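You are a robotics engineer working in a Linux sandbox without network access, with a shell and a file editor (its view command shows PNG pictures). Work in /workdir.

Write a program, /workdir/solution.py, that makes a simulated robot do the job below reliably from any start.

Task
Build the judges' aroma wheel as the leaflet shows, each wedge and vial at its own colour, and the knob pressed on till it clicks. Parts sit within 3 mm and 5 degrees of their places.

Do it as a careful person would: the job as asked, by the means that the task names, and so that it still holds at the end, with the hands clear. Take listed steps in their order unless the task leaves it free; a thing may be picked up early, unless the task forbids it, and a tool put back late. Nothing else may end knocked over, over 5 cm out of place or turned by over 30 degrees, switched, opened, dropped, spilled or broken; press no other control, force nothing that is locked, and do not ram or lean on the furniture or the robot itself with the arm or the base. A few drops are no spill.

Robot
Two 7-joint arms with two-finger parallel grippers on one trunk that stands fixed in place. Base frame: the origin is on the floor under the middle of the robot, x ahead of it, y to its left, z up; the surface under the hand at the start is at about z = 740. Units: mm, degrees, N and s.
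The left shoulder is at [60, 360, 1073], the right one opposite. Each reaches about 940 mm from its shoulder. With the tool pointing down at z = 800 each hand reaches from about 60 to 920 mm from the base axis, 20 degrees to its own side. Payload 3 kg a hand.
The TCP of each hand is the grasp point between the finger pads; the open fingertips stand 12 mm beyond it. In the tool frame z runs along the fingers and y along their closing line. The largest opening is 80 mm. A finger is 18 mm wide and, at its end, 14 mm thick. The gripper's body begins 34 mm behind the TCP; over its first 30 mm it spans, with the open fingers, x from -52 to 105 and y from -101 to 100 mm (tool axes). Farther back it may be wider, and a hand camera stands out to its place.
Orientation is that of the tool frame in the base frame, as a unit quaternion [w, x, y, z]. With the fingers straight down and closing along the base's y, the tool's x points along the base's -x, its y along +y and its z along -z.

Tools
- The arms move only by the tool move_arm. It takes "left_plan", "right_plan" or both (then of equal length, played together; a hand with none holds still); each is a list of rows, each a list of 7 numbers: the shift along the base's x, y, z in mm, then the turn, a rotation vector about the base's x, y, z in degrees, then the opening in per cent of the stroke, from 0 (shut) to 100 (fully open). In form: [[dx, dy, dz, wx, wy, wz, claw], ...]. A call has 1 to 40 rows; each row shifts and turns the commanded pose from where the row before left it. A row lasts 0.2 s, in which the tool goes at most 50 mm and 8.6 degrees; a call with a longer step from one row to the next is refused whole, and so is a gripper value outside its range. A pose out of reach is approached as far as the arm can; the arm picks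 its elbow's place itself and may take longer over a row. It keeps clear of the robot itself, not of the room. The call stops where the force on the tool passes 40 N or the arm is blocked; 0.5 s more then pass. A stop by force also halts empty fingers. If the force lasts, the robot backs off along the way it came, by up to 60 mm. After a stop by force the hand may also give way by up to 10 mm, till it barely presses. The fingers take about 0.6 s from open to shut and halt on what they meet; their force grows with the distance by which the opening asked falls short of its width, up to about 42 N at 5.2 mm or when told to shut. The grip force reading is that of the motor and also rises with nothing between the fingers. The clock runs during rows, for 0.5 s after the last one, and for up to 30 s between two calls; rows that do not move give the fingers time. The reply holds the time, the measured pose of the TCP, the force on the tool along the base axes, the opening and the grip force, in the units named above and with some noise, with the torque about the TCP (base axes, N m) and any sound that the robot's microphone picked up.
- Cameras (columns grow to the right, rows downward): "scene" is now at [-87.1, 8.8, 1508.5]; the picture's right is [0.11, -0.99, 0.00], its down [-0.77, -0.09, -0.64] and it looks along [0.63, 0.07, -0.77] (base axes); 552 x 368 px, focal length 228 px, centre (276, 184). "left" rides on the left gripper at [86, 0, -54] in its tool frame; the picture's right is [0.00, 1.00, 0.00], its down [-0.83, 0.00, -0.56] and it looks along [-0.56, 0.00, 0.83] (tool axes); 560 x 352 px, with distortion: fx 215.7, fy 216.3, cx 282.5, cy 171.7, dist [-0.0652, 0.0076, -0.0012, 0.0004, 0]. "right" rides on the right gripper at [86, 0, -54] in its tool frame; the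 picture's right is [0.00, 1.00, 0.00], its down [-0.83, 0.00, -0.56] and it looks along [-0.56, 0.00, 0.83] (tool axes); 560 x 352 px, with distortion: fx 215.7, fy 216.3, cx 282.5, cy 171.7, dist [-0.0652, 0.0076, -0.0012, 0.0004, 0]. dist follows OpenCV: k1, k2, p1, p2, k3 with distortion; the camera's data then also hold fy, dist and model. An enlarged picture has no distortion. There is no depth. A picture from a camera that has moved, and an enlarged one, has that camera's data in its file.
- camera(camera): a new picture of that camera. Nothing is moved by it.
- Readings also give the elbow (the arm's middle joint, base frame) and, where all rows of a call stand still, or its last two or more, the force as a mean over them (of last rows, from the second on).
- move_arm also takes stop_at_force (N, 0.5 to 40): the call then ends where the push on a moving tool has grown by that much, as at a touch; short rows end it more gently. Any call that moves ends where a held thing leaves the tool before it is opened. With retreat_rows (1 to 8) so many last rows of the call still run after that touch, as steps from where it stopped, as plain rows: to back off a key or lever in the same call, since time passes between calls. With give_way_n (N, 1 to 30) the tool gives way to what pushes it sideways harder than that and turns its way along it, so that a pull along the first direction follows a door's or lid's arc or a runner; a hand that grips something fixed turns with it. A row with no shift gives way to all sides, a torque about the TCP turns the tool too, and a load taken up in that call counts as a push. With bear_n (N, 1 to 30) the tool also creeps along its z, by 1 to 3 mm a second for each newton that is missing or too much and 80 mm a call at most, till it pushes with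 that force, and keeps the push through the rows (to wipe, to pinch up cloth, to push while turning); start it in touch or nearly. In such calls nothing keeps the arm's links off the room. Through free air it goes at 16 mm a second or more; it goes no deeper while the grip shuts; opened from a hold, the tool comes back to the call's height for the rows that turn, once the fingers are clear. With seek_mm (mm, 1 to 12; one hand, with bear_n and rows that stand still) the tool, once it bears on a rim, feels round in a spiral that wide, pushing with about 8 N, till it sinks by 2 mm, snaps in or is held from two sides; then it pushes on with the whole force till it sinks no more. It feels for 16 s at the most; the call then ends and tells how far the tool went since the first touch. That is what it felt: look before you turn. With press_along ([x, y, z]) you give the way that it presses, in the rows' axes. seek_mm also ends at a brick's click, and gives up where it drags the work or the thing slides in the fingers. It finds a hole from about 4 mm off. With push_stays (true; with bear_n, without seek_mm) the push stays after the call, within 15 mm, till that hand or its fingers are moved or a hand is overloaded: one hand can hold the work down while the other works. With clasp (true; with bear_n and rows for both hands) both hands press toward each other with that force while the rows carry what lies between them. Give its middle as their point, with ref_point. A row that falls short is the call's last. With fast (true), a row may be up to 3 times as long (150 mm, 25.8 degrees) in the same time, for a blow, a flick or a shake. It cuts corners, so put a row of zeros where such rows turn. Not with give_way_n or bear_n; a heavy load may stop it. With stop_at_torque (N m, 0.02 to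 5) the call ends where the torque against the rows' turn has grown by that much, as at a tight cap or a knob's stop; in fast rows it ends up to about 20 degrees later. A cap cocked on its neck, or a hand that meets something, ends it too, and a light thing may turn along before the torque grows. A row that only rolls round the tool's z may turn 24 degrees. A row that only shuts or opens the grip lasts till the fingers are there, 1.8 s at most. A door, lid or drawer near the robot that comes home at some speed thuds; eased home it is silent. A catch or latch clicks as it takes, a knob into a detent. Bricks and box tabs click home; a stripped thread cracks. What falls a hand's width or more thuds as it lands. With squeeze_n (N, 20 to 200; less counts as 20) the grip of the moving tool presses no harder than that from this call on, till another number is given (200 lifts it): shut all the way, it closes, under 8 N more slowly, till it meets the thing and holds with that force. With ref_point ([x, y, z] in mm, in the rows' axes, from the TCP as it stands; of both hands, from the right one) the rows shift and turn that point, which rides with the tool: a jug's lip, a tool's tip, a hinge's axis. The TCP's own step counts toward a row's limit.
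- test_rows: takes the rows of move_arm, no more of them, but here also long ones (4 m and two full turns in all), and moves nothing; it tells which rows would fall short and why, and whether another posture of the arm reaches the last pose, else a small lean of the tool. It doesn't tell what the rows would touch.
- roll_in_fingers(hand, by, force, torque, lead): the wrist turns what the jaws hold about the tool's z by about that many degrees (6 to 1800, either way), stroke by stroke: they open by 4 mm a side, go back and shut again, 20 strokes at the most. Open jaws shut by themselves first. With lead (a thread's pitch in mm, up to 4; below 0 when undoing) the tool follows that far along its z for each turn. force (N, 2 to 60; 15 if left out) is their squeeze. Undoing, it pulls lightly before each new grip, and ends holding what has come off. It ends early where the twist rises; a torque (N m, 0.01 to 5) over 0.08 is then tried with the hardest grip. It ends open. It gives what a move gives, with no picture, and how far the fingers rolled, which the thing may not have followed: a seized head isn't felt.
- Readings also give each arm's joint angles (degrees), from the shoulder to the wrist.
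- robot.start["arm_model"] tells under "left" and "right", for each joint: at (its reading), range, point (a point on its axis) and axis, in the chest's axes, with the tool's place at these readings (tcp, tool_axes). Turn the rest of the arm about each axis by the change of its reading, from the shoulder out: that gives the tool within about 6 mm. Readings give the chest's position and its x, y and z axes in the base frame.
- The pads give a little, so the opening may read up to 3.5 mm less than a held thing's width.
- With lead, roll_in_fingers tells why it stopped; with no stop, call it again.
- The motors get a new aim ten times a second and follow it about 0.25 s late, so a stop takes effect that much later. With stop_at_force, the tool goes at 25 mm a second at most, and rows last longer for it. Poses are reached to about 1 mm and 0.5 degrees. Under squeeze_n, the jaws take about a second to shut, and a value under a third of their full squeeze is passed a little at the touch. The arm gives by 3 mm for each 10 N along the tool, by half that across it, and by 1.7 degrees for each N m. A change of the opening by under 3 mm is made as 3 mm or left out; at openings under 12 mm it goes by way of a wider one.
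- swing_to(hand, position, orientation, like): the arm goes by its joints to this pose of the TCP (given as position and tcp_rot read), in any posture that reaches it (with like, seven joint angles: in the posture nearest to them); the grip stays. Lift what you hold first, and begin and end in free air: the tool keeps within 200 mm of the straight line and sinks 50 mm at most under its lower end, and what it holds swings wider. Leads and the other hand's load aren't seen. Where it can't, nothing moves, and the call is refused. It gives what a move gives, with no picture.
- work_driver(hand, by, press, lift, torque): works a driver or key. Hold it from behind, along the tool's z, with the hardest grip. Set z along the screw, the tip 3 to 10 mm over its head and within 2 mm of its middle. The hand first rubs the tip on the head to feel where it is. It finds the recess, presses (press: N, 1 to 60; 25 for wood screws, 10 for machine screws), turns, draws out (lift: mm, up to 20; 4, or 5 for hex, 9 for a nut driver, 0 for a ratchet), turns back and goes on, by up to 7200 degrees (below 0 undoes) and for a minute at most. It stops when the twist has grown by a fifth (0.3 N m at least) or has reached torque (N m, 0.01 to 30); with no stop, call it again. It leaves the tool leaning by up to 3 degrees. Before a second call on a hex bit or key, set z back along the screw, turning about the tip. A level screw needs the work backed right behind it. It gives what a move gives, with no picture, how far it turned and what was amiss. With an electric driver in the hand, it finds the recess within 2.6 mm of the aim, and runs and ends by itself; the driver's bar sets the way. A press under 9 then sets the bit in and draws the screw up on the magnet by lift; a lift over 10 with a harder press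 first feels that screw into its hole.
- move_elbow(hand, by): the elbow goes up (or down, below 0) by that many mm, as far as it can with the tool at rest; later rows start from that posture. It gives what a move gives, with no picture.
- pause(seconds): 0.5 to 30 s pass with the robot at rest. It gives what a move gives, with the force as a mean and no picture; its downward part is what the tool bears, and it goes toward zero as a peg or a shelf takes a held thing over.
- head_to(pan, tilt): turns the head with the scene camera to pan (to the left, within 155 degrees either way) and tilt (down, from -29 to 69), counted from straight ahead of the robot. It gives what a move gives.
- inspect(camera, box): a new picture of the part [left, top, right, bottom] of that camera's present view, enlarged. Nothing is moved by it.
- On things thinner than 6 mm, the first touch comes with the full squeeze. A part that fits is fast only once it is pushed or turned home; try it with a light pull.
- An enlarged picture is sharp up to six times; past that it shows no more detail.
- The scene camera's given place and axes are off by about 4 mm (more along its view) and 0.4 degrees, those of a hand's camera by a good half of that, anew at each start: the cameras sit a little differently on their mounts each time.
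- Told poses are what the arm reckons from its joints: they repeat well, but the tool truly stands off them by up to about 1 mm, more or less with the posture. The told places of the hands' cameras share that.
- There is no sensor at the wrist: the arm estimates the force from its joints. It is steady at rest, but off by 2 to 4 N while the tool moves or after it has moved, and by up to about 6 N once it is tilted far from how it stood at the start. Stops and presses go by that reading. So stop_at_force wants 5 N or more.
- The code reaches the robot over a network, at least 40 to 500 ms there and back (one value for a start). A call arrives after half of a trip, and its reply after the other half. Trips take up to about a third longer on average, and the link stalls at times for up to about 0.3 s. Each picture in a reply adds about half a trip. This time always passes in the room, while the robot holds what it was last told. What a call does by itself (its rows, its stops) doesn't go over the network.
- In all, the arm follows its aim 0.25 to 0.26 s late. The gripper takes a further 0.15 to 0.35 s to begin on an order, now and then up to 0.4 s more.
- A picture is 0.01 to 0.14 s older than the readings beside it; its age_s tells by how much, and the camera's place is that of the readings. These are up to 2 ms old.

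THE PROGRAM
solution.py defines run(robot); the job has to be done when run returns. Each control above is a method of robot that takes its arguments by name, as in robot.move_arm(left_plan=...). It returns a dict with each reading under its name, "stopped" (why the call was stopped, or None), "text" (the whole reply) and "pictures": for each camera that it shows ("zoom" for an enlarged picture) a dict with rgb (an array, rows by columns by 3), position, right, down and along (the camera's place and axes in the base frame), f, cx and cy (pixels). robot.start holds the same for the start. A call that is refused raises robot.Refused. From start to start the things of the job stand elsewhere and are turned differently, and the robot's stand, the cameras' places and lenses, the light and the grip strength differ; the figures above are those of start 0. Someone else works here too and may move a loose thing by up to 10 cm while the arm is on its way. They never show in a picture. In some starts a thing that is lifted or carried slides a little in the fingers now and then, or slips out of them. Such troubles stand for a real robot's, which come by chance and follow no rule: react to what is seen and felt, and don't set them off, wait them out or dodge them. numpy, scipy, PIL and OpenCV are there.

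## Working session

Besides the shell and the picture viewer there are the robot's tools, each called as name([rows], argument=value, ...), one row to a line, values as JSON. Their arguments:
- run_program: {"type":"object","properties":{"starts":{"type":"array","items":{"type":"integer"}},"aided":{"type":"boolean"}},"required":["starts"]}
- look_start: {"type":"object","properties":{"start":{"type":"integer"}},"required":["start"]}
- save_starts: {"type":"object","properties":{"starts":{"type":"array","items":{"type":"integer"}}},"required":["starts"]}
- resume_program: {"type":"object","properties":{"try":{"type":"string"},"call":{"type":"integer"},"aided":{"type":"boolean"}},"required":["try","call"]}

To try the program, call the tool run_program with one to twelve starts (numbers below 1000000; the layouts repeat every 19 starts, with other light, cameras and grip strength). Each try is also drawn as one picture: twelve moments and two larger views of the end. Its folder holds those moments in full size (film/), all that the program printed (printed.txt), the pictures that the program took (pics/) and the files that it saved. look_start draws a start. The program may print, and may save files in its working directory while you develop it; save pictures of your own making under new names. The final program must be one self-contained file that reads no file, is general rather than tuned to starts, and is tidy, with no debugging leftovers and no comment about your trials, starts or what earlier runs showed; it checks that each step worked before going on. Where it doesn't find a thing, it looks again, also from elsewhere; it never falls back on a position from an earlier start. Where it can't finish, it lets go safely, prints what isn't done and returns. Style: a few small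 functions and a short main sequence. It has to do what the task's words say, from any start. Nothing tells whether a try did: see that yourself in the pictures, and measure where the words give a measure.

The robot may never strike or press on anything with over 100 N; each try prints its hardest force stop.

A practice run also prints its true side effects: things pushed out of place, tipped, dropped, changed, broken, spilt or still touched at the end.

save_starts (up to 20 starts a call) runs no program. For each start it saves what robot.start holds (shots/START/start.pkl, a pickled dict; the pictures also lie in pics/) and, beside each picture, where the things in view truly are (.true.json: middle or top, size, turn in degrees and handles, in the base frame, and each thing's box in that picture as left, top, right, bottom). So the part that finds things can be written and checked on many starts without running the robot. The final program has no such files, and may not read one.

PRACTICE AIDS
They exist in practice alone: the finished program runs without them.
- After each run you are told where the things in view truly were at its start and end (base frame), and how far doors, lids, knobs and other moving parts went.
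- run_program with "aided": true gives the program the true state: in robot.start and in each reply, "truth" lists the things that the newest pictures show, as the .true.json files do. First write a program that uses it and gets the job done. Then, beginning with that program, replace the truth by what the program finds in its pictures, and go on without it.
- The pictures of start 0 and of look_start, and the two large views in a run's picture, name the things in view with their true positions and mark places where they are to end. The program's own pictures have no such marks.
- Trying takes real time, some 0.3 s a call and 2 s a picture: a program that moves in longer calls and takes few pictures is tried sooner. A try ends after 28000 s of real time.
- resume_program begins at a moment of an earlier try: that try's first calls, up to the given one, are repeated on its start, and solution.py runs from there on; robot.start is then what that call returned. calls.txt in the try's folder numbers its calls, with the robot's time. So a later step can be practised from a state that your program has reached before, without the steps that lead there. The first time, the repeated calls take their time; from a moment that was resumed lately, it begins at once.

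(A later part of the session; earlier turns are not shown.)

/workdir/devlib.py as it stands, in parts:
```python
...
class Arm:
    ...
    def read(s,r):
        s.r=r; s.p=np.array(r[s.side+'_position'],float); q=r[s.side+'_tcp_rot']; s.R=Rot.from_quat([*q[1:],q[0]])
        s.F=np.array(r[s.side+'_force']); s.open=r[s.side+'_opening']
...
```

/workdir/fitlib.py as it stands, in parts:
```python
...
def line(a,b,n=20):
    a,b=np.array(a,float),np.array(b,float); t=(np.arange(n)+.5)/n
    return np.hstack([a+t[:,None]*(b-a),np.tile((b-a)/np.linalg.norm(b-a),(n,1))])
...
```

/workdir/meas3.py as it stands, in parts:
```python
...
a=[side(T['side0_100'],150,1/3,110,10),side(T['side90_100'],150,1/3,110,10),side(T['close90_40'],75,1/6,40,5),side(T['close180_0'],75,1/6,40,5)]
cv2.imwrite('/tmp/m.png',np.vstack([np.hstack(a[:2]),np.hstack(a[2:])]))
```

run_program(starts=[10,11,12,13,14,15,16,17,18], aided=true)

```text
start 10: the program ran to its end; ended at 13 s after 12 calls; force stops 0; side effects: none; picture: runs/008_start10/film.png
truly, at the start (base frame, mm): purple wedge middle [768.0, 296.0, 754.0], turned 78.0 degrees; purple aroma vial middle [491.0, -465.0, 771.0], turned 152.0 degrees; red wedge middle [742.0, -327.0, 754.0], turned -126.0 degrees; red aroma vial middle [426.0, -273.0, 771.0], turned -57.0 degrees; yellow wedge middle [581.0, 133.0, 754.0], turned -134.0 degrees; yellow aroma vial middle [463.0, -544.0, 771.0], turned 148.0 degrees; green wedge middle [618.0, 353.0, 754.0], turned 162.0 degrees; green aroma vial middle [400.0, -350.0, 771.0], turned 138.0 degrees; brown wedge middle [780.0, 100.0, 754.0], turned 178.0 degrees; brown aroma vial middle [641.0, -322.0, 771.0], turned 53.0 degrees; brass hub middle [723.0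, -474.0, 750.0], turned -56.0 degrees; centre knob middle [735.0, -568.0, 754.0], turned -167.0 degrees; vial rack middle [595.0, -390.0, 751.0], turned -90.0 degrees; aroma wheel base middle [660.0, -100.0, 769.0], turned -90.0 degrees
truly, at the end (base frame, mm): purple wedge middle [768.0, 296.0, 754.0], turned 78.0 degrees; purple aroma vial middle [491.0, -465.0, 771.0], turned 152.0 degrees; red wedge middle [742.0, -327.0, 754.0], turned -126.0 degrees; red aroma vial middle [426.0, -273.0, 771.0], turned -57.0 degrees; yellow wedge middle [581.0, 133.0, 754.0], turned -134.0 degrees; yellow aroma vial middle [463.0, -544.0, 771.0], turned 148.0 degrees; green wedge middle [618.0, 353.0, 754.0], turned 162.0 degrees; green aroma vial middle [400.0, -350.0, 771.0], turned 138.0 degrees; brown wedge middle [780.0, 100.0, 754.0], turned 178.0 degrees; brown aroma vial middle [641.0, -322.0, 771.0], turned 53.0 degrees; brass hub middle [723.0, -474.0, 750.0], turned -56.0 degrees; centre knob middle [735.0, -568.0, 754.0], turned -167.0 degrees; vial rack middle [595.0, -390.0, 751.0], turned -90.0 degrees

start 11: the program ran to its end; ended at 15 s after 12 calls; force stops 0; side effects: none; picture: runs/008_start11/film.png
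truly, at the start (base frame, mm): purple wedge middle [818.0, 388.0, 754.0], turned -10.0 degrees; purple aroma vial middle [774.0, -349.0, 771.0], turned 36.0 degrees; red wedge middle [776.0, -249.0, 754.0], turned -92.0 degrees; red aroma vial middle [479.0, -215.0, 771.0], turned -116.0 degrees; yellow wedge middle [582.0, 193.0, 754.0], turned 1.0 degrees; yellow aroma vial middle [675.0, -543.0, 771.0], turned -44.0 degrees; green wedge middle [545.0, 350.0, 754.0], turned 32.0 degrees; green aroma vial middle [426.0, -241.0, 771.0], turned 135.0 degrees; brown wedge middle [727.0, 251.0, 754.0], turned -86.0 degrees; brown aroma vial middle [527.0, -218.0, 771.0], turned 41.0 degrees; brass hub middle [806.0, -518.0, 750.0], turned 70.0 degrees; centre knob middle [800.0, -438.0, 754.0], turned -161.0 degrees; vial rack middle [595.0, -340.0, 751.0], turned -90.0 degrees; aroma wheel base middle [660.0, -50.0, 769.0], turned -90.0 degrees
truly, at the end (base frame, mm): purple wedge middle [818.0, 388.0, 754.0], turned -10.0 degrees; purple aroma vial middle [774.0, -349.0, 771.0], turned 36.0 degrees; red wedge middle [776.0, -249.0, 754.0], turned -92.0 degrees; red aroma vial middle [479.0, -215.0, 771.0], turned -116.0 degrees; yellow wedge middle [582.0, 193.0, 754.0], turned 1.0 degrees; yellow aroma vial middle [675.0, -543.0, 771.0], turned -44.0 degrees; green wedge middle [545.0, 350.0, 754.0], turned 32.0 degrees; green aroma vial middle [426.0, -241.0, 771.0], turned 135.0 degrees; brown wedge middle [727.0, 251.0, 754.0], turned -86.0 degrees; brown aroma vial middle [527.0, -218.0, 771.0], turned 41.0 degrees; brass hub middle [806.0, -518.0, 750.0], turned 70.0 degrees; centre knob middle [800.0, -438.0, 754.0], turned -161.0 degrees; vial rack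 middle [595.0, -340.0, 751.0], turned -90.0 degrees

start 12: the program ran to its end; ended at 13 s after 12 calls; force stops 0; side effects: none; picture: runs/008_start12/film.png
truly, at the start (base frame, mm): purple wedge middle [725.0, 311.0, 754.0], turned 85.0 degrees; purple aroma vial middle [595.0, -392.0, 776.0], turned -90.0 degrees; red wedge middle [727.0, -264.0, 754.0], turned 39.0 degrees; red aroma vial middle [454.0, -145.0, 771.0], turned -84.0 degrees; yellow wedge middle [596.0, 194.0, 754.0], turned -116.0 degrees; yellow aroma vial middle [663.0, -560.0, 771.0], turned 64.0 degrees; green wedge middle [579.0, 387.0, 754.0], turned -6.0 degrees; green aroma vial middle [595.0, -340.0, 776.0], turned -90.0 degrees; brown wedge middle [766.0, 160.0, 754.0], turned -65.0 degrees; brown aroma vial middle [517.0, -298.0, 771.0], turned 88.0 degrees; brass hub middle [406.0, -339.0, 750.0], turned 112.0 degrees; centre knob middle [687.0, -418.0, 754.0], turned -13.0 degrees; vial rack middle [595.0, -340.0, 751.0], turned -90.0 degrees; aroma wheel base middle [660.0, -50.0, 769.0], turned -90.0 degrees
truly, at the end (base frame, mm): purple wedge middle [725.0, 311.0, 754.0], turned 85.0 degrees; purple aroma vial middle [595.0, -392.0, 776.0], turned -90.0 degrees; red wedge middle [727.0, -264.0, 754.0], turned 39.0 degrees; red aroma vial middle [454.0, -145.0, 771.0], turned -84.0 degrees; yellow wedge middle [596.0, 194.0, 754.0], turned -116.0 degrees; yellow aroma vial middle [663.0, -560.0, 771.0], turned 64.0 degrees; green wedge middle [579.0, 387.0, 754.0], turned -6.0 degrees; green aroma vial middle [595.0, -340.0, 776.0], turned -90.0 degrees; brown wedge middle [766.0, 160.0, 754.0], turned -65.0 degrees; brown aroma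 vial middle [517.0, -298.0, 771.0], turned 88.0 degrees; brass hub middle [406.0, -339.0, 750.0], turned 112.0 degrees; centre knob middle [687.0, -418.0, 754.0], turned -13.0 degrees; vial rack middle [595.0, -340.0, 751.0], turned -90.0 degrees

start 13: the program crashed; ended at 5 s after 4 calls; force stops 0; side effects: none; picture: runs/008_start13/film.png
truly, at the start (base frame, mm): purple wedge middle [788.0, 430.0, 754.0], turned -51.0 degrees; purple aroma vial middle [467.0, -298.0, 771.0], turned -96.0 degrees; red wedge middle [808.0, -178.0, 754.0], turned 178.0 degrees; red aroma vial middle [656.0, -110.0, 771.0], turned -82.0 degrees; yellow wedge middle [605.0, 285.0, 754.0], turned -115.0 degrees; yellow aroma vial middle [736.0, -280.0, 771.0], turned 17.0 degrees; green wedge middle [507.0, 495.0, 754.0], turned 56.0 degrees; green aroma vial middle [661.0, -246.0, 771.0], turned -135.0 degrees; brown wedge middle [790.0, 283.0, 754.0], turned 172.0 degrees; brown aroma vial middle [656.0, -189.0, 771.0], turned 33.0 degrees; brass hub middle [789.0, -400.0, 750.0], turned 147.0 degrees; centre knob middle [617.0, -430.0, 754.0], turned 84.0 degrees
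truly, at the end (base frame, mm): purple wedge middle [788.0, 430.0, 754.0], turned -51.0 degrees; purple aroma vial middle [467.0, -298.0, 771.0], turned -96.0 degrees; red wedge middle [808.0, -178.0, 754.0], turned 178.0 degrees; red aroma vial middle [656.0, -110.0, 771.0], turned -82.0 degrees; yellow wedge middle [605.0, 285.0, 754.0], turned -115.0 degrees; yellow aroma vial middle [736.0, -280.0, 771.0], turned 17.0 degrees; green wedge middle [507.0, 495.0, 754.0], turned 56.0 degrees; green aroma vial middle [661.0, -246.0, 771.0], turned -135.0 degrees; brown wedge middle [790.0, 283.0, 754.0], turned 172.0 degrees; brown aroma vial middle [656.0, -189.0, 771.0], turned 33.0 degrees; brass hub middle [789.0, -400.0, 750.0], turned 147.0 degrees; centre knob middle [617.0, -430.0, 754.0], turned 84.0 degrees
Traceback (most recent call last):
  File "solution.py", line 47, in run
    c=np.array(truth['aroma wheel base']['centre'])
               ~~~~~^^^^^^^^^^^^^^^^^^^^
KeyError: 'aroma wheel base'

start 14: the program ran to its end; ended at 13 s after 12 calls; force stops 0; side effects: none; picture: runs/008_start14/film.png
truly, at the start (base frame, mm): purple wedge middle [651.0, 344.0, 754.0], turned 120.0 degrees; purple aroma vial middle [396.0, -377.0, 771.0], turned 30.0 degrees; red wedge middle [726.0, -368.0, 754.0], turned -7.0 degrees; red aroma vial middle [503.0, -314.0, 771.0], turned -150.0 degrees; yellow wedge middle [506.0, 126.0, 754.0], turned 79.0 degrees; yellow aroma vial middle [679.0, -482.0, 771.0], turned -130.0 degrees; green wedge middle [494.0, 346.0, 754.0], turned 56.0 degrees; green aroma vial middle [635.0, -451.0, 771.0], turned 91.0 degrees; brown wedge middle [666.0, 126.0, 754.0], turned -171.0 degrees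; brown aroma vial middle [618.0, -355.0, 771.0], turned -135.0 degrees; brass hub middle [396.0, -290.0, 750.0], turned -10.0 degrees; centre knob middle [674.0, -561.0, 754.0], turned 141.0 degrees; aroma wheel base middle [610.0, -100.0, 769.0], turned -90.0 degrees; vial rack middle [545.0, -390.0, 751.0], turned -90.0 degrees
truly, at the end (base frame, mm): purple wedge middle [651.0, 344.0, 754.0], turned 120.0 degrees; purple aroma vial middle [396.0, -377.0, 771.0], turned 30.0 degrees; red wedge middle [726.0, -368.0, 754.0], turned -7.0 degrees; red aroma vial middle [503.0, -314.0, 771.0], turned -150.0 degrees; yellow wedge middle [506.0, 126.0, 754.0], turned 79.0 degrees; yellow aroma vial middle [679.0, -482.0, 771.0], turned -130.0 degrees; green wedge middle [494.0, 346.0, 754.0], turned 56.0 degrees; green aroma vial middle [635.0, -451.0, 771.0], turned 91.0 degrees; brown wedge middle [666.0, 126.0, 754.0], turned -171.0 degrees; brown aroma vial middle [618.0, -355.0, 771.0], turned -135.0 degrees; brass hub middle [396.0, -290.0, 750.0], turned -10.0 degrees; centre knob middle [674.0, -561.0, 754.0], turned 141.0 degrees; vial rack middle [545.0, -390.0, 751.0], turned -90.0 degrees; leaflet middle [926.0, -222.0, 873.0], turned -85.0 degrees

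start 15: the program ran to its end; ended at 12 s after 12 calls; force stops 0; side effects: none; picture: runs/008_start15/film.png
truly, at the start (base frame, mm): purple wedge middle [806.0, 363.0, 754.0], turned -103.0 degrees; purple aroma vial middle [345.0, -317.0, 771.0], turned 127.0 degrees; red wedge middle [702.0, -277.0, 754.0], turned 142.0 degrees; red aroma vial middle [461.0, -126.0, 771.0], turned -2.0 degrees; yellow wedge middle [549.0, 163.0, 754.0], turned -86.0 degrees; yellow aroma vial middle [458.0, -462.0, 771.0], turned -156.0 degrees; green wedge middle [586.0, 365.0, 754.0], turned 21.0 degrees; green aroma vial middle [467.0, -205.0, 771.0], turned -172.0 degrees; brown wedge middle [682.0, 148.0, 754.0], turned 111.0 degrees; brown aroma vial middle [569.0, -282.0, 776.0], turned -91.0 degrees; brass hub middle [792.0, -403.0, 750.0], turned -164.0 degrees; centre knob middle [595.0, -552.0, 754.0], turned 74.0 degrees; aroma wheel base middle [610.0, -50.0, 769.0], turned -90.0 degrees; vial rack middle [568.0, -334.0, 751.0], turned -91.0 degrees
truly, at the end (base frame, mm): purple wedge middle [806.0, 363.0, 754.0], turned -103.0 degrees; purple aroma vial middle [345.0, -317.0, 771.0], turned 127.0 degrees; red wedge middle [702.0, -277.0, 754.0], turned 142.0 degrees; red aroma vial middle [461.0, -126.0, 771.0], turned -2.0 degrees; yellow wedge middle [549.0, 163.0, 754.0], turned -86.0 degrees; yellow aroma vial middle [458.0, -462.0, 771.0], turned -156.0 degrees; green wedge middle [586.0, 365.0, 754.0], turned 21.0 degrees; green aroma vial middle [467.0, -205.0, 771.0], turned -172.0 degrees; brown wedge middle [682.0, 148.0, 754.0], turned 111.0 degrees; brown aroma vial middle [569.0, -282.0, 776.0], turned -91.0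 degrees; brass hub middle [792.0, -403.0, 750.0], turned -164.0 degrees; centre knob middle [595.0, -552.0, 754.0], turned 74.0 degrees; vial rack middle [568.0, -334.0, 751.0], turned -91.0 degrees

start 16: the program ran to its end; ended at 14 s after 12 calls; force stops 0; side effects: none; picture: runs/008_start16/film.png
truly, at the start (base frame, mm): purple wedge middle [667.0, 343.0, 754.0], turned -84.0 degrees; purple aroma vial middle [639.0, -339.0, 771.0], turned -4.0 degrees; red wedge middle [752.0, -367.0, 754.0], turned -31.0 degrees; red aroma vial middle [453.0, -216.0, 771.0], turned 57.0 degrees; yellow wedge middle [573.0, 80.0, 754.0], turned -4.0 degrees; yellow aroma vial middle [666.0, -507.0, 771.0], turned 86.0 degrees; green wedge middle [456.0, 223.0, 754.0], turned -171.0 degrees; green aroma vial middle [608.0, -429.0, 771.0], turned -105.0 degrees; brown wedge middle [744.0, 126.0, 754.0], turned -114.0 degrees; brown aroma vial middle [541.0, -337.0, 771.0], turned 47.0 degrees; brass hub middle [522.0, -608.0, 750.0], turned 53.0 degrees; centre knob middle [820.0, -519.0, 754.0], turned -175.0 degrees; vial rack middle [459.0, -364.0, 751.0], turned -90.0 degrees; aroma wheel base middle [660.0, -100.0, 769.0], turned -90.0 degrees
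truly, at the end (base frame, mm): purple wedge middle [667.0, 343.0, 754.0], turned -84.0 degrees; purple aroma vial middle [639.0, -339.0, 771.0], turned -4.0 degrees; red wedge middle [752.0, -367.0, 754.0], turned -31.0 degrees; red aroma vial middle [453.0, -216.0, 771.0], turned 57.0 degrees; yellow wedge middle [573.0, 80.0, 754.0], turned -4.0 degrees; yellow aroma vial middle [666.0, -507.0, 771.0], turned 86.0 degrees; green wedge middle [456.0, 223.0, 754.0], turned -171.0 degrees; green aroma vial middle [608.0, -429.0, 771.0], turned -105.0 degrees; brown wedge middle [744.0, 126.0, 754.0], turned -114.0 degrees; brown aroma vial middle [541.0, -337.0, 771.0], turned 47.0 degrees; brass hub middle [522.0, -608.0, 750.0], turned 53.0 degrees; centre knob middle [820.0, -519.0, 754.0], turned -175.0 degrees; vial rack middle [459.0, -364.0, 751.0], turned -90.0 degrees

start 17: the program ran to its end; ended at 11 s after 12 calls; force stops 0; side effects: none; picture: runs/008_start17/film.png
truly, at the start (base frame, mm): purple wedge middle [799.0, 243.0, 754.0], turned 143.0 degrees; purple aroma vial middle [441.0, -488.0, 771.0], turned 158.0 degrees; red wedge middle [743.0, -342.0, 754.0], turned -81.0 degrees; red aroma vial middle [535.0, -365.0, 771.0], turned -89.0 degrees; yellow wedge middle [593.0, 125.0, 754.0], turned -38.0 degrees; yellow aroma vial middle [720.0, -556.0, 771.0], turned 18.0 degrees; green wedge middle [646.0, 316.0, 754.0], turned 73.0 degrees; green aroma vial middle [514.0, -507.0, 771.0], turned -65.0 degrees; brown wedge middle [727.0, 81.0, 754.0], turned 86.0 degrees; brown aroma vial middle [640.0, -355.0, 771.0], turned 76.0 degrees; brass hub middle [725.0, -459.0, 750.0], turned 94.0 degrees; centre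 knob middle [782.0, -600.0, 754.0], turned 57.0 degrees; vial rack middle [595.0, -440.0, 751.0], turned -90.0 degrees; aroma wheel base middle [660.0, -150.0, 769.0], turned -90.0 degrees; leaflet middle [952.0, -246.0, 873.0], turned -93.0 degrees
truly, at the end (base frame, mm): purple wedge middle [799.0, 243.0, 754.0], turned 143.0 degrees; purple aroma vial middle [441.0, -488.0, 771.0], turned 158.0 degrees; red wedge middle [743.0, -342.0, 754.0], turned -81.0 degrees; red aroma vial middle [535.0, -365.0, 771.0], turned -89.0 degrees; yellow wedge middle [593.0, 125.0, 754.0], turned -38.0 degrees; yellow aroma vial middle [720.0, -556.0, 771.0], turned 18.0 degrees; green wedge middle [646.0, 316.0, 754.0], turned 73.0 degrees; green aroma vial middle [514.0, -507.0, 771.0], turned -65.0 degrees; brown wedge middle [727.0, 81.0, 754.0], turned 86.0 degrees; brown aroma vial middle [640.0, -355.0, 771.0], turned 76.0 degrees; brass hub middle [725.0, -459.0, 750.0], turned 94.0 degrees; centre knob middle [782.0, -600.0, 754.0], turned 57.0 degrees; vial rack middle [595.0, -440.0, 751.0], turned -90.0 degrees; leaflet middle [952.0, -246.0, 873.0], turned -93.0 degrees

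start 18: the program ran to its end; ended at 17 s after 12 calls; force stops 0; side effects: none; picture: runs/008_start18/film.png
truly, at the start (base frame, mm): purple wedge middle [751.0, 391.0, 754.0], turned -85.0 degrees; purple aroma vial middle [510.0, -334.0, 771.0], turned -42.0 degrees; red wedge middle [763.0, -273.0, 754.0], turned 173.0 degrees; red aroma vial middle [503.0, -77.0, 771.0], turned -165.0 degrees; yellow wedge middle [510.0, 123.0, 754.0], turned 132.0 degrees; yellow aroma vial middle [483.0, -401.0, 771.0], turned 60.0 degrees; green wedge middle [550.0, 300.0, 754.0], turned -85.0 degrees; green aroma vial middle [645.0, -340.0, 776.0], turned -90.0 degrees; brown wedge middle [744.0, 169.0, 754.0], turned -106.0 degrees; brown aroma vial middle [536.0, -168.0, 771.0], turned 76.0 degrees; brass hub middle [829.0, -400.0, 750.0], turned 136.0 degrees; centre knob middle [766.0, -474.0, 770.0], turned -75.0 degrees; vial rack middle [645.0, -340.0, 751.0], turned -90.0 degrees; aroma wheel base middle [710.0, -50.0, 769.0], turned -90.0 degrees
truly, at the end (base frame, mm): purple wedge middle [751.0, 391.0, 754.0], turned -85.0 degrees; purple aroma vial middle [510.0, -334.0, 771.0], turned -42.0 degrees; red wedge middle [763.0, -273.0, 754.0], turned 173.0 degrees; red aroma vial middle [503.0, -77.0, 771.0], turned -165.0 degrees; yellow wedge middle [510.0, 123.0, 754.0], turned 132.0 degrees; yellow aroma vial middle [483.0, -401.0, 771.0], turned 60.0 degrees; green wedge middle [550.0, 300.0, 754.0], turned -85.0 degrees; green aroma vial middle [645.0, -340.0, 776.0], turned -90.0 degrees; brown wedge middle [744.0, 169.0, 754.0], turned -106.0 degrees; brown aroma vial middle [536.0, -168.0, 771.0], turned 76.0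 degrees; brass hub middle [829.0, -400.0, 750.0], turned 136.0 degrees; centre knob middle [766.0, -474.0, 770.0], turned -75.0 degrees; vial rack middle [645.0, -340.0, 751.0], turned -90.0 degrees
```

```bash
cd /workdir; mkdir -p data; for d in runs/007_start* runs/008_start*; do s=${d##*start}; [ -f $d/log.pkl ] && cp $d/log.pkl data/s$s.pkl; done; cat > view.py <<'E'
import pickle,sys,cv2,numpy as np
tags=sys.argv[1].split(','); ss=[int(s) for s in sys.argv[2].split(',')]; cols=int(sys.argv[3]); sc=float(sys.argv[4])
o=[]
for s in ss:
    l=pickle.load(open(f'data/s{s}.pkl','rb'))
    for t in tags:
        i=l[t]['pic']['rgb'][...,::-1]; c=np.zeros((368,560,3),np.uint8); c[:i.shape[0],:i.shape[1]]=i
        c=cv2.resize(c,None,fx=sc,fy=sc,interpolation=cv2.INTER_CUBIC); cv2.putText(c,f'{s} {t}',(3,12),0,.45,(0,255,255)); o.append(c)
while len(o)%cols:o.append(o[0]*0)
cv2.imwrite('/tmp/m.png',np.vstack([np.hstack(o[i:i+cols]) for i in range(0,len(o),cols)]))
E
python3 view.py right,over,fingersR 5,6,7,9 3 1.1
```

```text
(no output)
```

View /tmp/m.png

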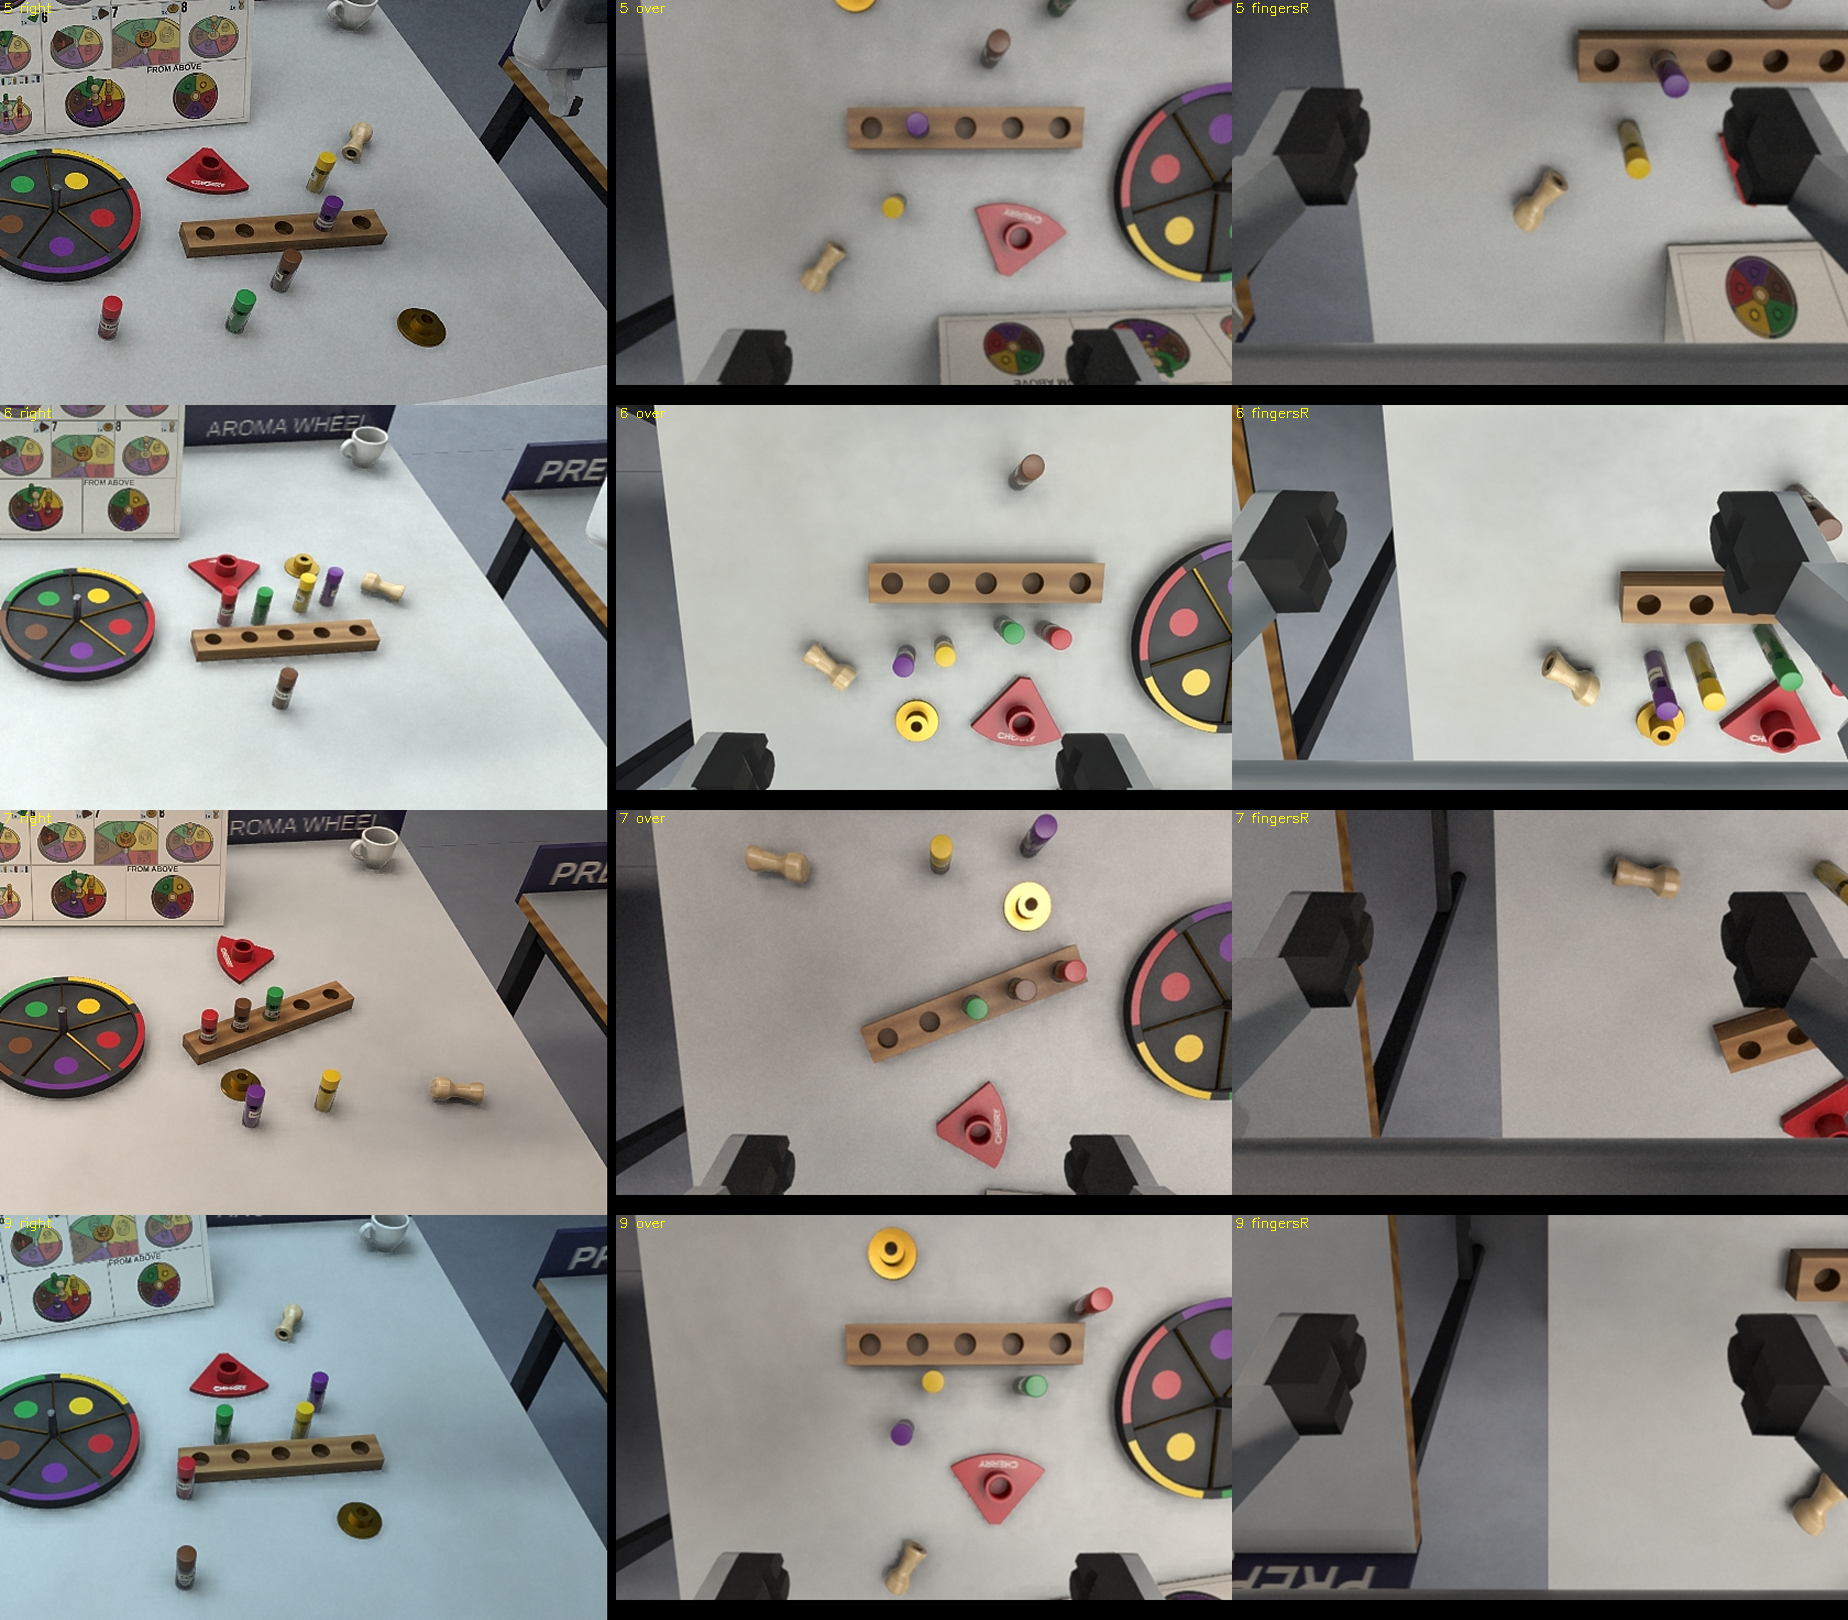

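```bash
mkdir -p /workdir/src; cd /workdir; cat > src/a_geo.py <<'E'
import itertools

import cv2
import numpy as np
from scipy.ndimage import gaussian_filter1d, map_coordinates, maximum_filter
from scipy.spatial import ConvexHull
from scipy.spatial.transform import Rotation

TABLE = 740.0
COLOURS = ("purple", "red", "yellow", "green", "brown")    # anticlockwise round the base
FLOOR, PLATE, SOCKET_AT = 14.0, 10.0, 63.0                 # pocket floor, wedge plate, socket radius


# ---------------------------------------------------------------- geometry

def frame(at=(0, 0, 0), yaw=0.0, pitch=0.0, roll=0.0):
    T = np.eye(4)
    T[:3, :3] = Rotation.from_euler("ZYX", [yaw, pitch, roll], degrees=True).as_matrix()
    T[:3, 3] = at
    return T


def moved(T, by):
    return frame(by) @ T


def carry(T, points):
    return np.asarray(points, float) @ T[:3, :3].T + T[:3, 3]


def heading(v):
    return np.degrees(np.arctan2(v[1], v[0]))


def wrap(angle):
    return (angle + 180) % 360 - 180


def arc(radius, z, at=(0, 0), span=(0, 360), n=37):
    a = np.radians(np.linspace(*span, n))
    return np.c_[at[0] + radius * np.cos(a), at[1] + radius * np.sin(a), np.full(n, z)]


def lathe(*profile):
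    return np.vstack([arc(radius, z)[:-1] for z, radius in profile])


def block(xs, ys, zs):
    return np.array(list(itertools.product(xs, ys, zs)), float)


def samples(a, b, step):
    n = int(np.ceil(np.linalg.norm(b - a) / step))
    return a + np.outer((np.arange(n) + 0.5) / n, b - a)


class Shape:
    """A union of convex solids (the first `tinted` carry its colour) with painted lines."""

    def __init__(self, solids, lines=(), tinted=None, drawn=None, step=3.0):
        hulls = [ConvexHull(s) for s in solids]
        self.solids, self.tinted = solids, solids[:tinted]
        self.planes = [np.unique(h.equations.round(5), axis=0) for h in hulls]
        sides = [(a, b, np.zeros(3), np.zeros(3)) for line in lines for a, b in zip(line, line[1:])]
        for h in hulls[:drawn]:
            for i, k in itertools.product(range(len(h.simplices)), range(3)):
                n, m = h.equations[i, :3], h.equations[h.neighbors[i, k], :3]
                if i < h.neighbors[i, k] and n @ m < 0.9999:
                    sides.append((*h.points[np.delete(h.simplices[i], k)], n, m))
        self.edges = np.array([(p, (b - a) / np.linalg.norm(b - a), n, m)
                               for a, b, n, m in sides for p in samples(a, b, step)])
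        self.points = np.vstack([*solids, self.edges[:, 0]])
        self.middle = np.mean([np.vstack(self.tinted).min(0), np.vstack(self.tinted).max(0)], 0)
        self.radius = np.linalg.norm(self.points - self.middle, axis=1).max()

    def entry(self, T, starts, ways, inset=0.0):
        """How far along each ray (in lengths of its way) the shape begins; inf for a miss."""
        starts, ways = carry(np.linalg.inv(T), starts), ways @ T[:3, :3]
        first = np.full(len(ways), np.inf)
        for planes in self.planes:
            rate = ways @ planes[:, :3].T + 1e-9
            t = -(starts @ planes[:, :3].T + planes[:, 3] + inset) / rate
            near, far = np.where(rate < 0, t, 0).max(1), np.where(rate > 0, t, np.inf).min(1)
            first = np.where(near < far, np.minimum(first, near), first)
        return first

    def outline(self, T, eye, others=()):
        """Points and directions of the edges that can be seen from the eye."""
        p, way, n, m = self.edges.transpose(1, 0, 2)
        sight = carry(np.linalg.inv(T), eye) - p
        front, back = (n * sight).sum(1) >= 0, (m * sight).sum(1) >= 0
        keep = (front != back) | (front & ((n * m).sum(1) < 0.6))
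        p, way = carry(T, p[keep]), way[keep] @ T[:3, :3].T
        for shape, where in [(self, T), *others]:
            keep = shape.entry(where, eye, p - eye, inset=0.3) > 1
            p, way = p[keep], way[keep]
        return p, way


def wedge_shape():
    rim = np.vstack([arc(99.2, 0, (-SOCKET_AT, 0), (-34.7, 34.7), 13), [[-50.4, 6.4, 0], [-50.4, -6.4, 0]]])
    return Shape([np.vstack([rim, rim + [0, 0, PLATE]]), lathe((PLATE, 17), (29, 17))], [arc(13.5, 29)])


def base_shape():
    lines = [arc(4.5, 59, n=13)]
    for a in range(0, 360, 72):
        lines.append(arc(16, FLOOR, arc(64, 0, span=(a, a), n=1)[0], n=25))
        inner, outer = (arc(r, 20.5, span=(a - 30, a + 30), n=21) for r in (103.7, 112.5))
        lines += [np.vstack([outer[:1], inner, outer[-1:]]), outer]
    return Shape([lathe((0, 113), (FLOOR, 113)), lathe((FLOOR, 6), (58, 6))], lines, drawn=0, step=5)


def hand_shape(opening):
    """The gripper in the tool frame, with its camera and the wrist."""
    g = opening / 2
    fingers = [block((-10, 10), (s * g, s * (g + wide)), zs)
               for s in (1, -1) for wide, zs in ((14, (-8, 12)), (24, (-34, -8)))]
    palm = np.vstack([block((-20, 20), (-101, 101), (-34,)), block((-28, 28), (-101, 101), (-110,))])
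    camera = np.vstack([block((76, 98), (-22, 22), (-49, -100)), block((112,), (-22, 22), (-68,))])
    return Shape(fingers + [palm, camera, block((-53, -20), (-18, 18), (-44, -84)),
                            lathe((-110, 60), (-150, 90), (-260, 90))], step=6)


LEAFLET_SHEET = np.array([[0, -210, 0], [0, 210, 0], [188, 210, 263], [188, -210, 263], [0, -210, 0]], float)
SHAPES = {
    "base": base_shape(),
    "wedge": wedge_shape(),
    "hub": Shape([lathe((0, 27), (4.6, 27)), lathe((4.6, 14), (20, 14))], [arc(7.2, 20, n=19)]),
    "knob": Shape([lathe((0, 13.3), (5, 13.5), (20, 8.5)), lathe((10, 10.5), (38, 7.8)),
                   lathe((32, 7.5), (43, 15), (55.5, 15), (59, 12.5), (60, 10))], step=2),
    "vial": Shape([lathe((46, 11), (61.6, 11)), lathe((0, 10.6), (50, 10.6))], tinted=1, step=2),
    "rack": Shape([block((-130, 130), (-22, 22), (0, 22))],
                  [arc(12, 22, (x, 0), n=13) for x in range(-104, 105, 52)], step=6),
    "leaflet": Shape([np.vstack([LEAFLET_SHEET, LEAFLET_SHEET * [1, 1, 0]])], [LEAFLET_SHEET], drawn=0, step=10),
}


def kind(name):
    return name.split()[-1]


def shape_of(name):
    return SHAPES[kind(name)]
E
cat > dev.py <<'E'
import sys,glob,pickle,time,json
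for f in sorted(glob.glob('/workdir/src/[a-e]_*.py')): exec(compile(open(f).read(),f,'exec'),globals())
def true_pose(t):
    n=t['name']; c=np.array(t['centre'],float); y=t['yaw']
    if 'wedge' in n: return n, frame([c[0],c[1],t['foot_top_z'][0]],y-90)@frame([7.1,0,0])
    if 'rack' in n: return 'rack',frame([c[0],c[1],740],y)
    if 'vial' in n: return n.replace(' aroma',''),frame(c,y,t['tilt'])@frame([0,0,-31])
    if 'hub' in n: return 'hub',frame(c,y,t['tilt'])@frame([0,0,-10])
    if 'knob' in n: return 'knob',frame(c,y,t['tilt'])@frame([0,0,-30])
    if 'base' in n: return 'base',frame([c[0],c[1],740],y-90)
    return 'leaflet',frame([c[0],c[1],740],y+90)@frame([-96,0,0])
def truth(s):
    th={}
    for c in ['scene','left','right']:
        for t in json.load(open(f'/workdir/shots/{s}/pics/000_{c}.true.json'))['things']: th[t['name']]=t
    try: th.update(pickle.load(open(f'/workdir/data/s{s}.pkl','rb'))['truth'])
    except Exception: pass
    return dict(true_pose(t) for t in th.values())
def load(s): return pickle.load(open(f'/workdir/data/s{s}.pkl','rb'))
def overlay(view,things,sc=2,label='',others=()):
    im=cv2.resize(np.ascontiguousarray(view.rgb[...,::-1]).astype(np.uint8),None,fx=sc,fy=sc,interpolation=cv2.INTER_CUBIC)
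    for shape,T in things:
        p,_=shape.outline(T,view.eye,others)
        if len(p):
            for u,v in (view.project(p)+.5)*sc-.5:
                if abs(u)+abs(v)<1e4: cv2.circle(im,(int(round(u)),int(round(v))),1 if sc>=1.5 else 0,(255,255,0),-1)
    cv2.putText(im,label,(3,14),0,.5,(0,255,255)); return im
def sheet(ims,cols,out='/tmp/m.png'):
    H=max(i.shape[0] for i in ims);W=max(i.shape[1] for i in ims); o=[]
    for i in ims: c=np.zeros((H,W,3),np.uint8); c[:i.shape[0],:i.shape[1]]=i; o.append(c)
    while len(o)%cols:o.append(o[0]*0)
    cv2.imwrite(out,np.vstack([np.hstack(o[i:i+cols]) for i in range(0,len(o),cols)]))
np.set_printoptions(precision=2,suppress=True,linewidth=200)
E
cat > src/b_vision.py <<'E'


# ---------------------------------------------------------------- vision

class View:
    """An undistorted picture with its camera."""

    def __init__(self, picture, shift=0.0):
        axes = np.array([picture["right"], picture["down"], picture["along"]])
        self.axes = Rotation.from_matrix(axes).as_matrix()
        self.eye = np.array(picture["position"]) + shift
        self.f, self.centre = picture["f"], np.array([picture["cx"], picture["cy"]]) - 0.5
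        self.rgb = np.array(picture["rgb"], np.float32)

    def project(self, points):
        p = (np.atleast_2d(points) - self.eye) @ self.axes.T
        return self.centre + self.f * p[:, :2] / np.maximum(p[:, 2:], 1)

    def lift(self, pixel, z):
        """The point at height z that the pixel shows."""
        way = np.r_[(np.asarray(pixel) - self.centre) / self.f, 1] @ self.axes
        return self.eye + way * (z - self.eye[2]) / min(way[2], -1e-3)

    def scale(self, point):
        return self.f / max((point - self.eye) @ self.axes[2], 1)

    def shows(self, points, margin=2):
        uv = self.project(points)
        return ((uv > margin) & (uv < np.array(self.rgb.shape[1::-1]) - 1 - margin)).all(1)


def nearest_edges(view, points, ways, window):
    """For each model point: its pixel, the normal there, the shift to the picture's edge, its strength."""
    uv = view.project(points)
    normal = (view.project(points + 0.1 * ways) - uv)[:, ::-1] * [1, -1]
    normal /= np.linalg.norm(normal, axis=1, keepdims=True) + 1e-9
    steps = np.arange(-np.ceil(2 * window) - 3, np.ceil(2 * window) + 3.1, 0.5)
    at = (uv[:, None] + steps[:, None] * normal[:, None]).transpose(2, 0, 1)[::-1]
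    colours = np.stack([map_coordinates(view.rgb[..., k], at, order=1, mode="nearest") for k in range(3)], -1)
    slope = np.linalg.norm(gaussian_filter1d(colours, 1.6, axis=1, order=1), axis=2) * 2
    peaks = np.where(slope >= maximum_filter(slope, (1, 3)), slope, 0)
    k = (np.sqrt(peaks) * np.exp(-0.5 * (steps / window) ** 2))[:, 1:-1].argmax(1) + 1
    a, b, c = (slope[np.arange(len(k)), k + i] for i in (-1, 0, 1))
    return uv, normal, steps[k] + 0.25 * (a - c) / np.minimum(a - 2 * b + c, -1e-6), b


def twisted(T, twist, pivot):
    """T shifted (mm) and turned (degrees) by the twist, which is given in the pivot's frame."""
    step = frame(twist[:3])
    step[:3, :3] = Rotation.from_rotvec(twist[3:], degrees=True).as_matrix()
    return pivot @ step @ np.linalg.inv(pivot) @ T


def refine(view, shape, T, spread, others=(), reach=4.0, pivot=None):
    """Fit the shape's edges to the picture. Returns the pose and the share of edges that were found."""
    pivot = frame(carry(T, shape.middle)) if pivot is None else pivot
    scale, twist = view.scale(carry(T, shape.middle)), np.zeros(6)
    fine = max(0.8, 0.35 * scale)
    for window in np.geomspace(max(reach * scale, fine), fine, 6):
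        now = twisted(T, twist, pivot)
        points, ways = shape.outline(now, view.eye, others)
        inside = view.shows(points)
        if inside.sum() < 12:
            return T, 0.0
        points, ways = points[inside], ways[inside]
        uv, normal, shift, strength = nearest_edges(view, points, ways, window)
        J = np.stack([((view.project(carry(twisted(np.eye(4), d, pivot), points)) - uv) * normal).sum(1)
                      for d in 0.01 * np.eye(6)], 1) / 0.01
        step = np.zeros(6)
        for soft in (1.5, 1, 0.6, 0.5):
            weight = np.minimum(strength / 8, 1) / (1 + ((shift - J @ step) / (soft * window)) ** 2) ** 2
            weight *= 60 / len(shift) / fine ** 2
            prior = 1 / np.square(spread)
            step = np.linalg.solve(J.T @ (J * weight[:, None]) + np.diag(prior), J.T @ (weight * shift) - prior * twist)
        twist += step
    found = (abs(shift - J @ step) < 1.3 * fine) * np.clip(strength / 3 - 0.6, 0, 1)
    return twisted(T, twist, pivot), found.mean()
E
cat > t1.py <<'E'
from dev import *
ims=[]; stats={}
for s in [s for s in range(19) if s!=13]:
    d=load(s); tr=truth(s)
    if s==0: print([k for k in d['full']['pic']])
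    if 'dist' in d['full']['pic']: print(s,'scene dist',d['full']['pic']['dist'])
    for tag in ('right','left','over'):
        v=View(d[tag]['pic']); th=[]
        px=v.rgb.reshape(-1,3); br=px.sum(1); white=np.median(px[(br>np.percentile(br,50))&(br<np.percentile(br,90))],0)
        hsv=cv2.cvtColor(cv2.GaussianBlur(v.rgb,(0,0),.8)/white,cv2.COLOR_RGB2HSV)
        for n,T in tr.items():
            sh=shape_of(n)
            if not v.shows(carry(T,sh.middle),15)[0] or n in('leaflet',): continue
            T2,q=refine(v,sh,T,[10,10,.5,.1,.1,5],[(shape_of(m),U) for m,U in tr.items() if m!=n],reach=5); th.append((sh,T2))
            m=np.zeros(v.rgb.shape[:2],np.uint8)
            for so in sh.tinted: cv2.fillConvexPoly(m,cv2.convexHull(v.project(carry(T2,so)).round().astype(np.int32)),1)
            m=cv2.erode(m,np.ones((3,3)))>0; h=hsv[m]; hh=wrap(h[:,0])
            stats.setdefault((n,tag=='over'),[]).append([q,*np.percentile(hh,[15,50,85]),*np.percentile(h[:,1],[15,50]),np.median(h[:,2]),np.linalg.norm((T2-T)[:2,3])])
        if s in (5,7) and tag!='left': ims.append(overlay(v,th,1.7))
for k,v in sorted(stats.items()):
    v=np.array(v); print(f'{k[0]:13s}',int(k[1]),'q %.2f-%.2f'%(v[:,0].min(),np.median(v[:,0])),'hue15 %.0f  hue50 %.0f..%.0f hue85 %.0f'%(v[:,1].min(),v[:,2].min(),v[:,2].max(),v[:,3].max()),'sat15 %.2f sat50 %.2f..%.2f'%(v[:,4].min(),v[:,5].min(),v[:,5].max()),'val %.2f..%.2f'%(v[:,6].min(),v[:,6].max()),'err %.1f'%v[:,7].max())
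sheet(ims,2)
E
time python3 t1.py
```

```text
['position', 'right', 'down', 'along', 'f', 'cx', 'cy', 'age_s', 'rgb']
base          0 q 0.33-0.55 hue15 -149  hue50 -129..-49 hue85 47 sat15 0.02 sat50 0.04..0.09 val 0.32..0.42 err 10.1
brown vial    0 q 0.29-0.87 hue15 -152  hue50 -9..69 hue85 93 sat15 0.00 sat50 0.01..0.58 val 0.35..1.05 err 10.9
brown vial    1 q 0.81-0.97 hue15 15  hue50 16..21 hue85 22 sat15 0.14 sat50 0.17..0.29 val 0.72..0.89 err 4.9
brown wedge   0 q 0.34-0.78 hue15 14  hue50 18..23 hue85 24 sat15 0.01 sat50 0.25..0.59 val 0.50..0.63 err 12.4
green vial    0 q 0.32-0.85 hue15 -169  hue50 -145..135 hue85 163 sat15 0.00 sat50 0.01..0.58 val 0.46..1.00 err 10.6
green vial    1 q 0.76-0.94 hue15 120  hue50 127..136 hue85 138 sat15 0.21 sat50 0.26..0.57 val 0.78..1.02 err 5.3
green wedge   0 q 0.36-0.84 hue15 -105  hue50 132..135 hue85 136 sat15 0.01 sat50 0.34..0.68 val 0.66..0.81 err 11.0
hub           0 q 0.37-0.79 hue15 -148  hue50 38..42 hue85 93 sat15 0.01 sat50 0.58..0.83 val 0.35..0.86 err 12.1
hub           1 q 0.79-0.87 hue15 39  hue50 40..66 hue85 68 sat15 0.23 sat50 0.26..0.80 val 0.44..1.52 err 4.8
knob          0 q 0.38-0.64 hue15 -150  hue50 34..66 hue85 148 sat15 0.00 sat50 0.01..0.38 val 0.59..1.02 err 9.4
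knob          1 q 0.50-0.69 hue15 33  hue50 35..37 hue85 46 sat15 0.12 sat50 0.26..0.33 val 0.81..1.08 err 6.1
purple vial   0 q 0.30-0.86 hue15 -168  hue50 -155..-77 hue85 4 sat15 0.01 sat50 0.01..0.57 val 0.45..0.97 err 10.0
purple vial   1 q 0.81-0.95 hue15 -85  hue50 -83..-79 hue85 -75 sat15 0.22 sat50 0.27..0.52 val 0.68..0.92 err 5.8
purple wedge  0 q 0.37-0.79 hue15 -84  hue50 -83..-79 hue85 -69 sat15 0.01 sat50 0.34..0.64 val 0.61..0.73 err 11.5
rack          0 q 0.52-0.83 hue15 15  hue50 28..30 hue85 31 sat15 0.02 sat50 0.42..0.52 val 0.56..0.79 err 10.4
rack          1 q 0.83-0.97 hue15 22  hue50 26..29 hue85 31 sat15 0.27 sat50 0.34..0.42 val 0.80..0.85 err 4.4
red vial      0 q 0.29-0.88 hue15 -133  hue50 -3..-1 hue85 49 sat15 0.00 sat50 0.07..0.68 val 0.62..1.01 err 9.9
red vial      1 q 0.87-0.95 hue15 -4  hue50 -3..-1 hue85 5 sat15 0.32 sat50 0.40..0.59 val 0.99..1.13 err 4.9
red wedge     0 q 0.36-0.74 hue15 -10  hue50 -3..-2 hue85 2 sat15 0.01 sat50 0.60..0.80 val 0.80..0.92 err 12.8
red wedge     1 q 0.90-0.93 hue15 -5  hue50 -5..-2 hue85 -1 sat15 0.29 sat50 0.36..0.61 val 0.89..1.13 err 4.2
yellow vial   0 q 0.27-0.91 hue15 -171  hue50 -157..48 hue85 49 sat15 0.01 sat50 0.01..0.79 val 0.72..1.13 err 11.3
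yellow vial   1 q 0.82-0.96 hue15 44  hue50 45..57 hue85 60 sat15 0.36 sat50 0.44..0.77 val 1.05..1.20 err 4.5
yellow wedge  0 q 0.43-0.86 hue15 43  hue50 45..48 hue85 53 sat15 0.38 sat50 0.51..0.84 val 0.99..1.13 err 11.4
real	0m10.810s
user	0m10.765s
sys	0m0.157s
```

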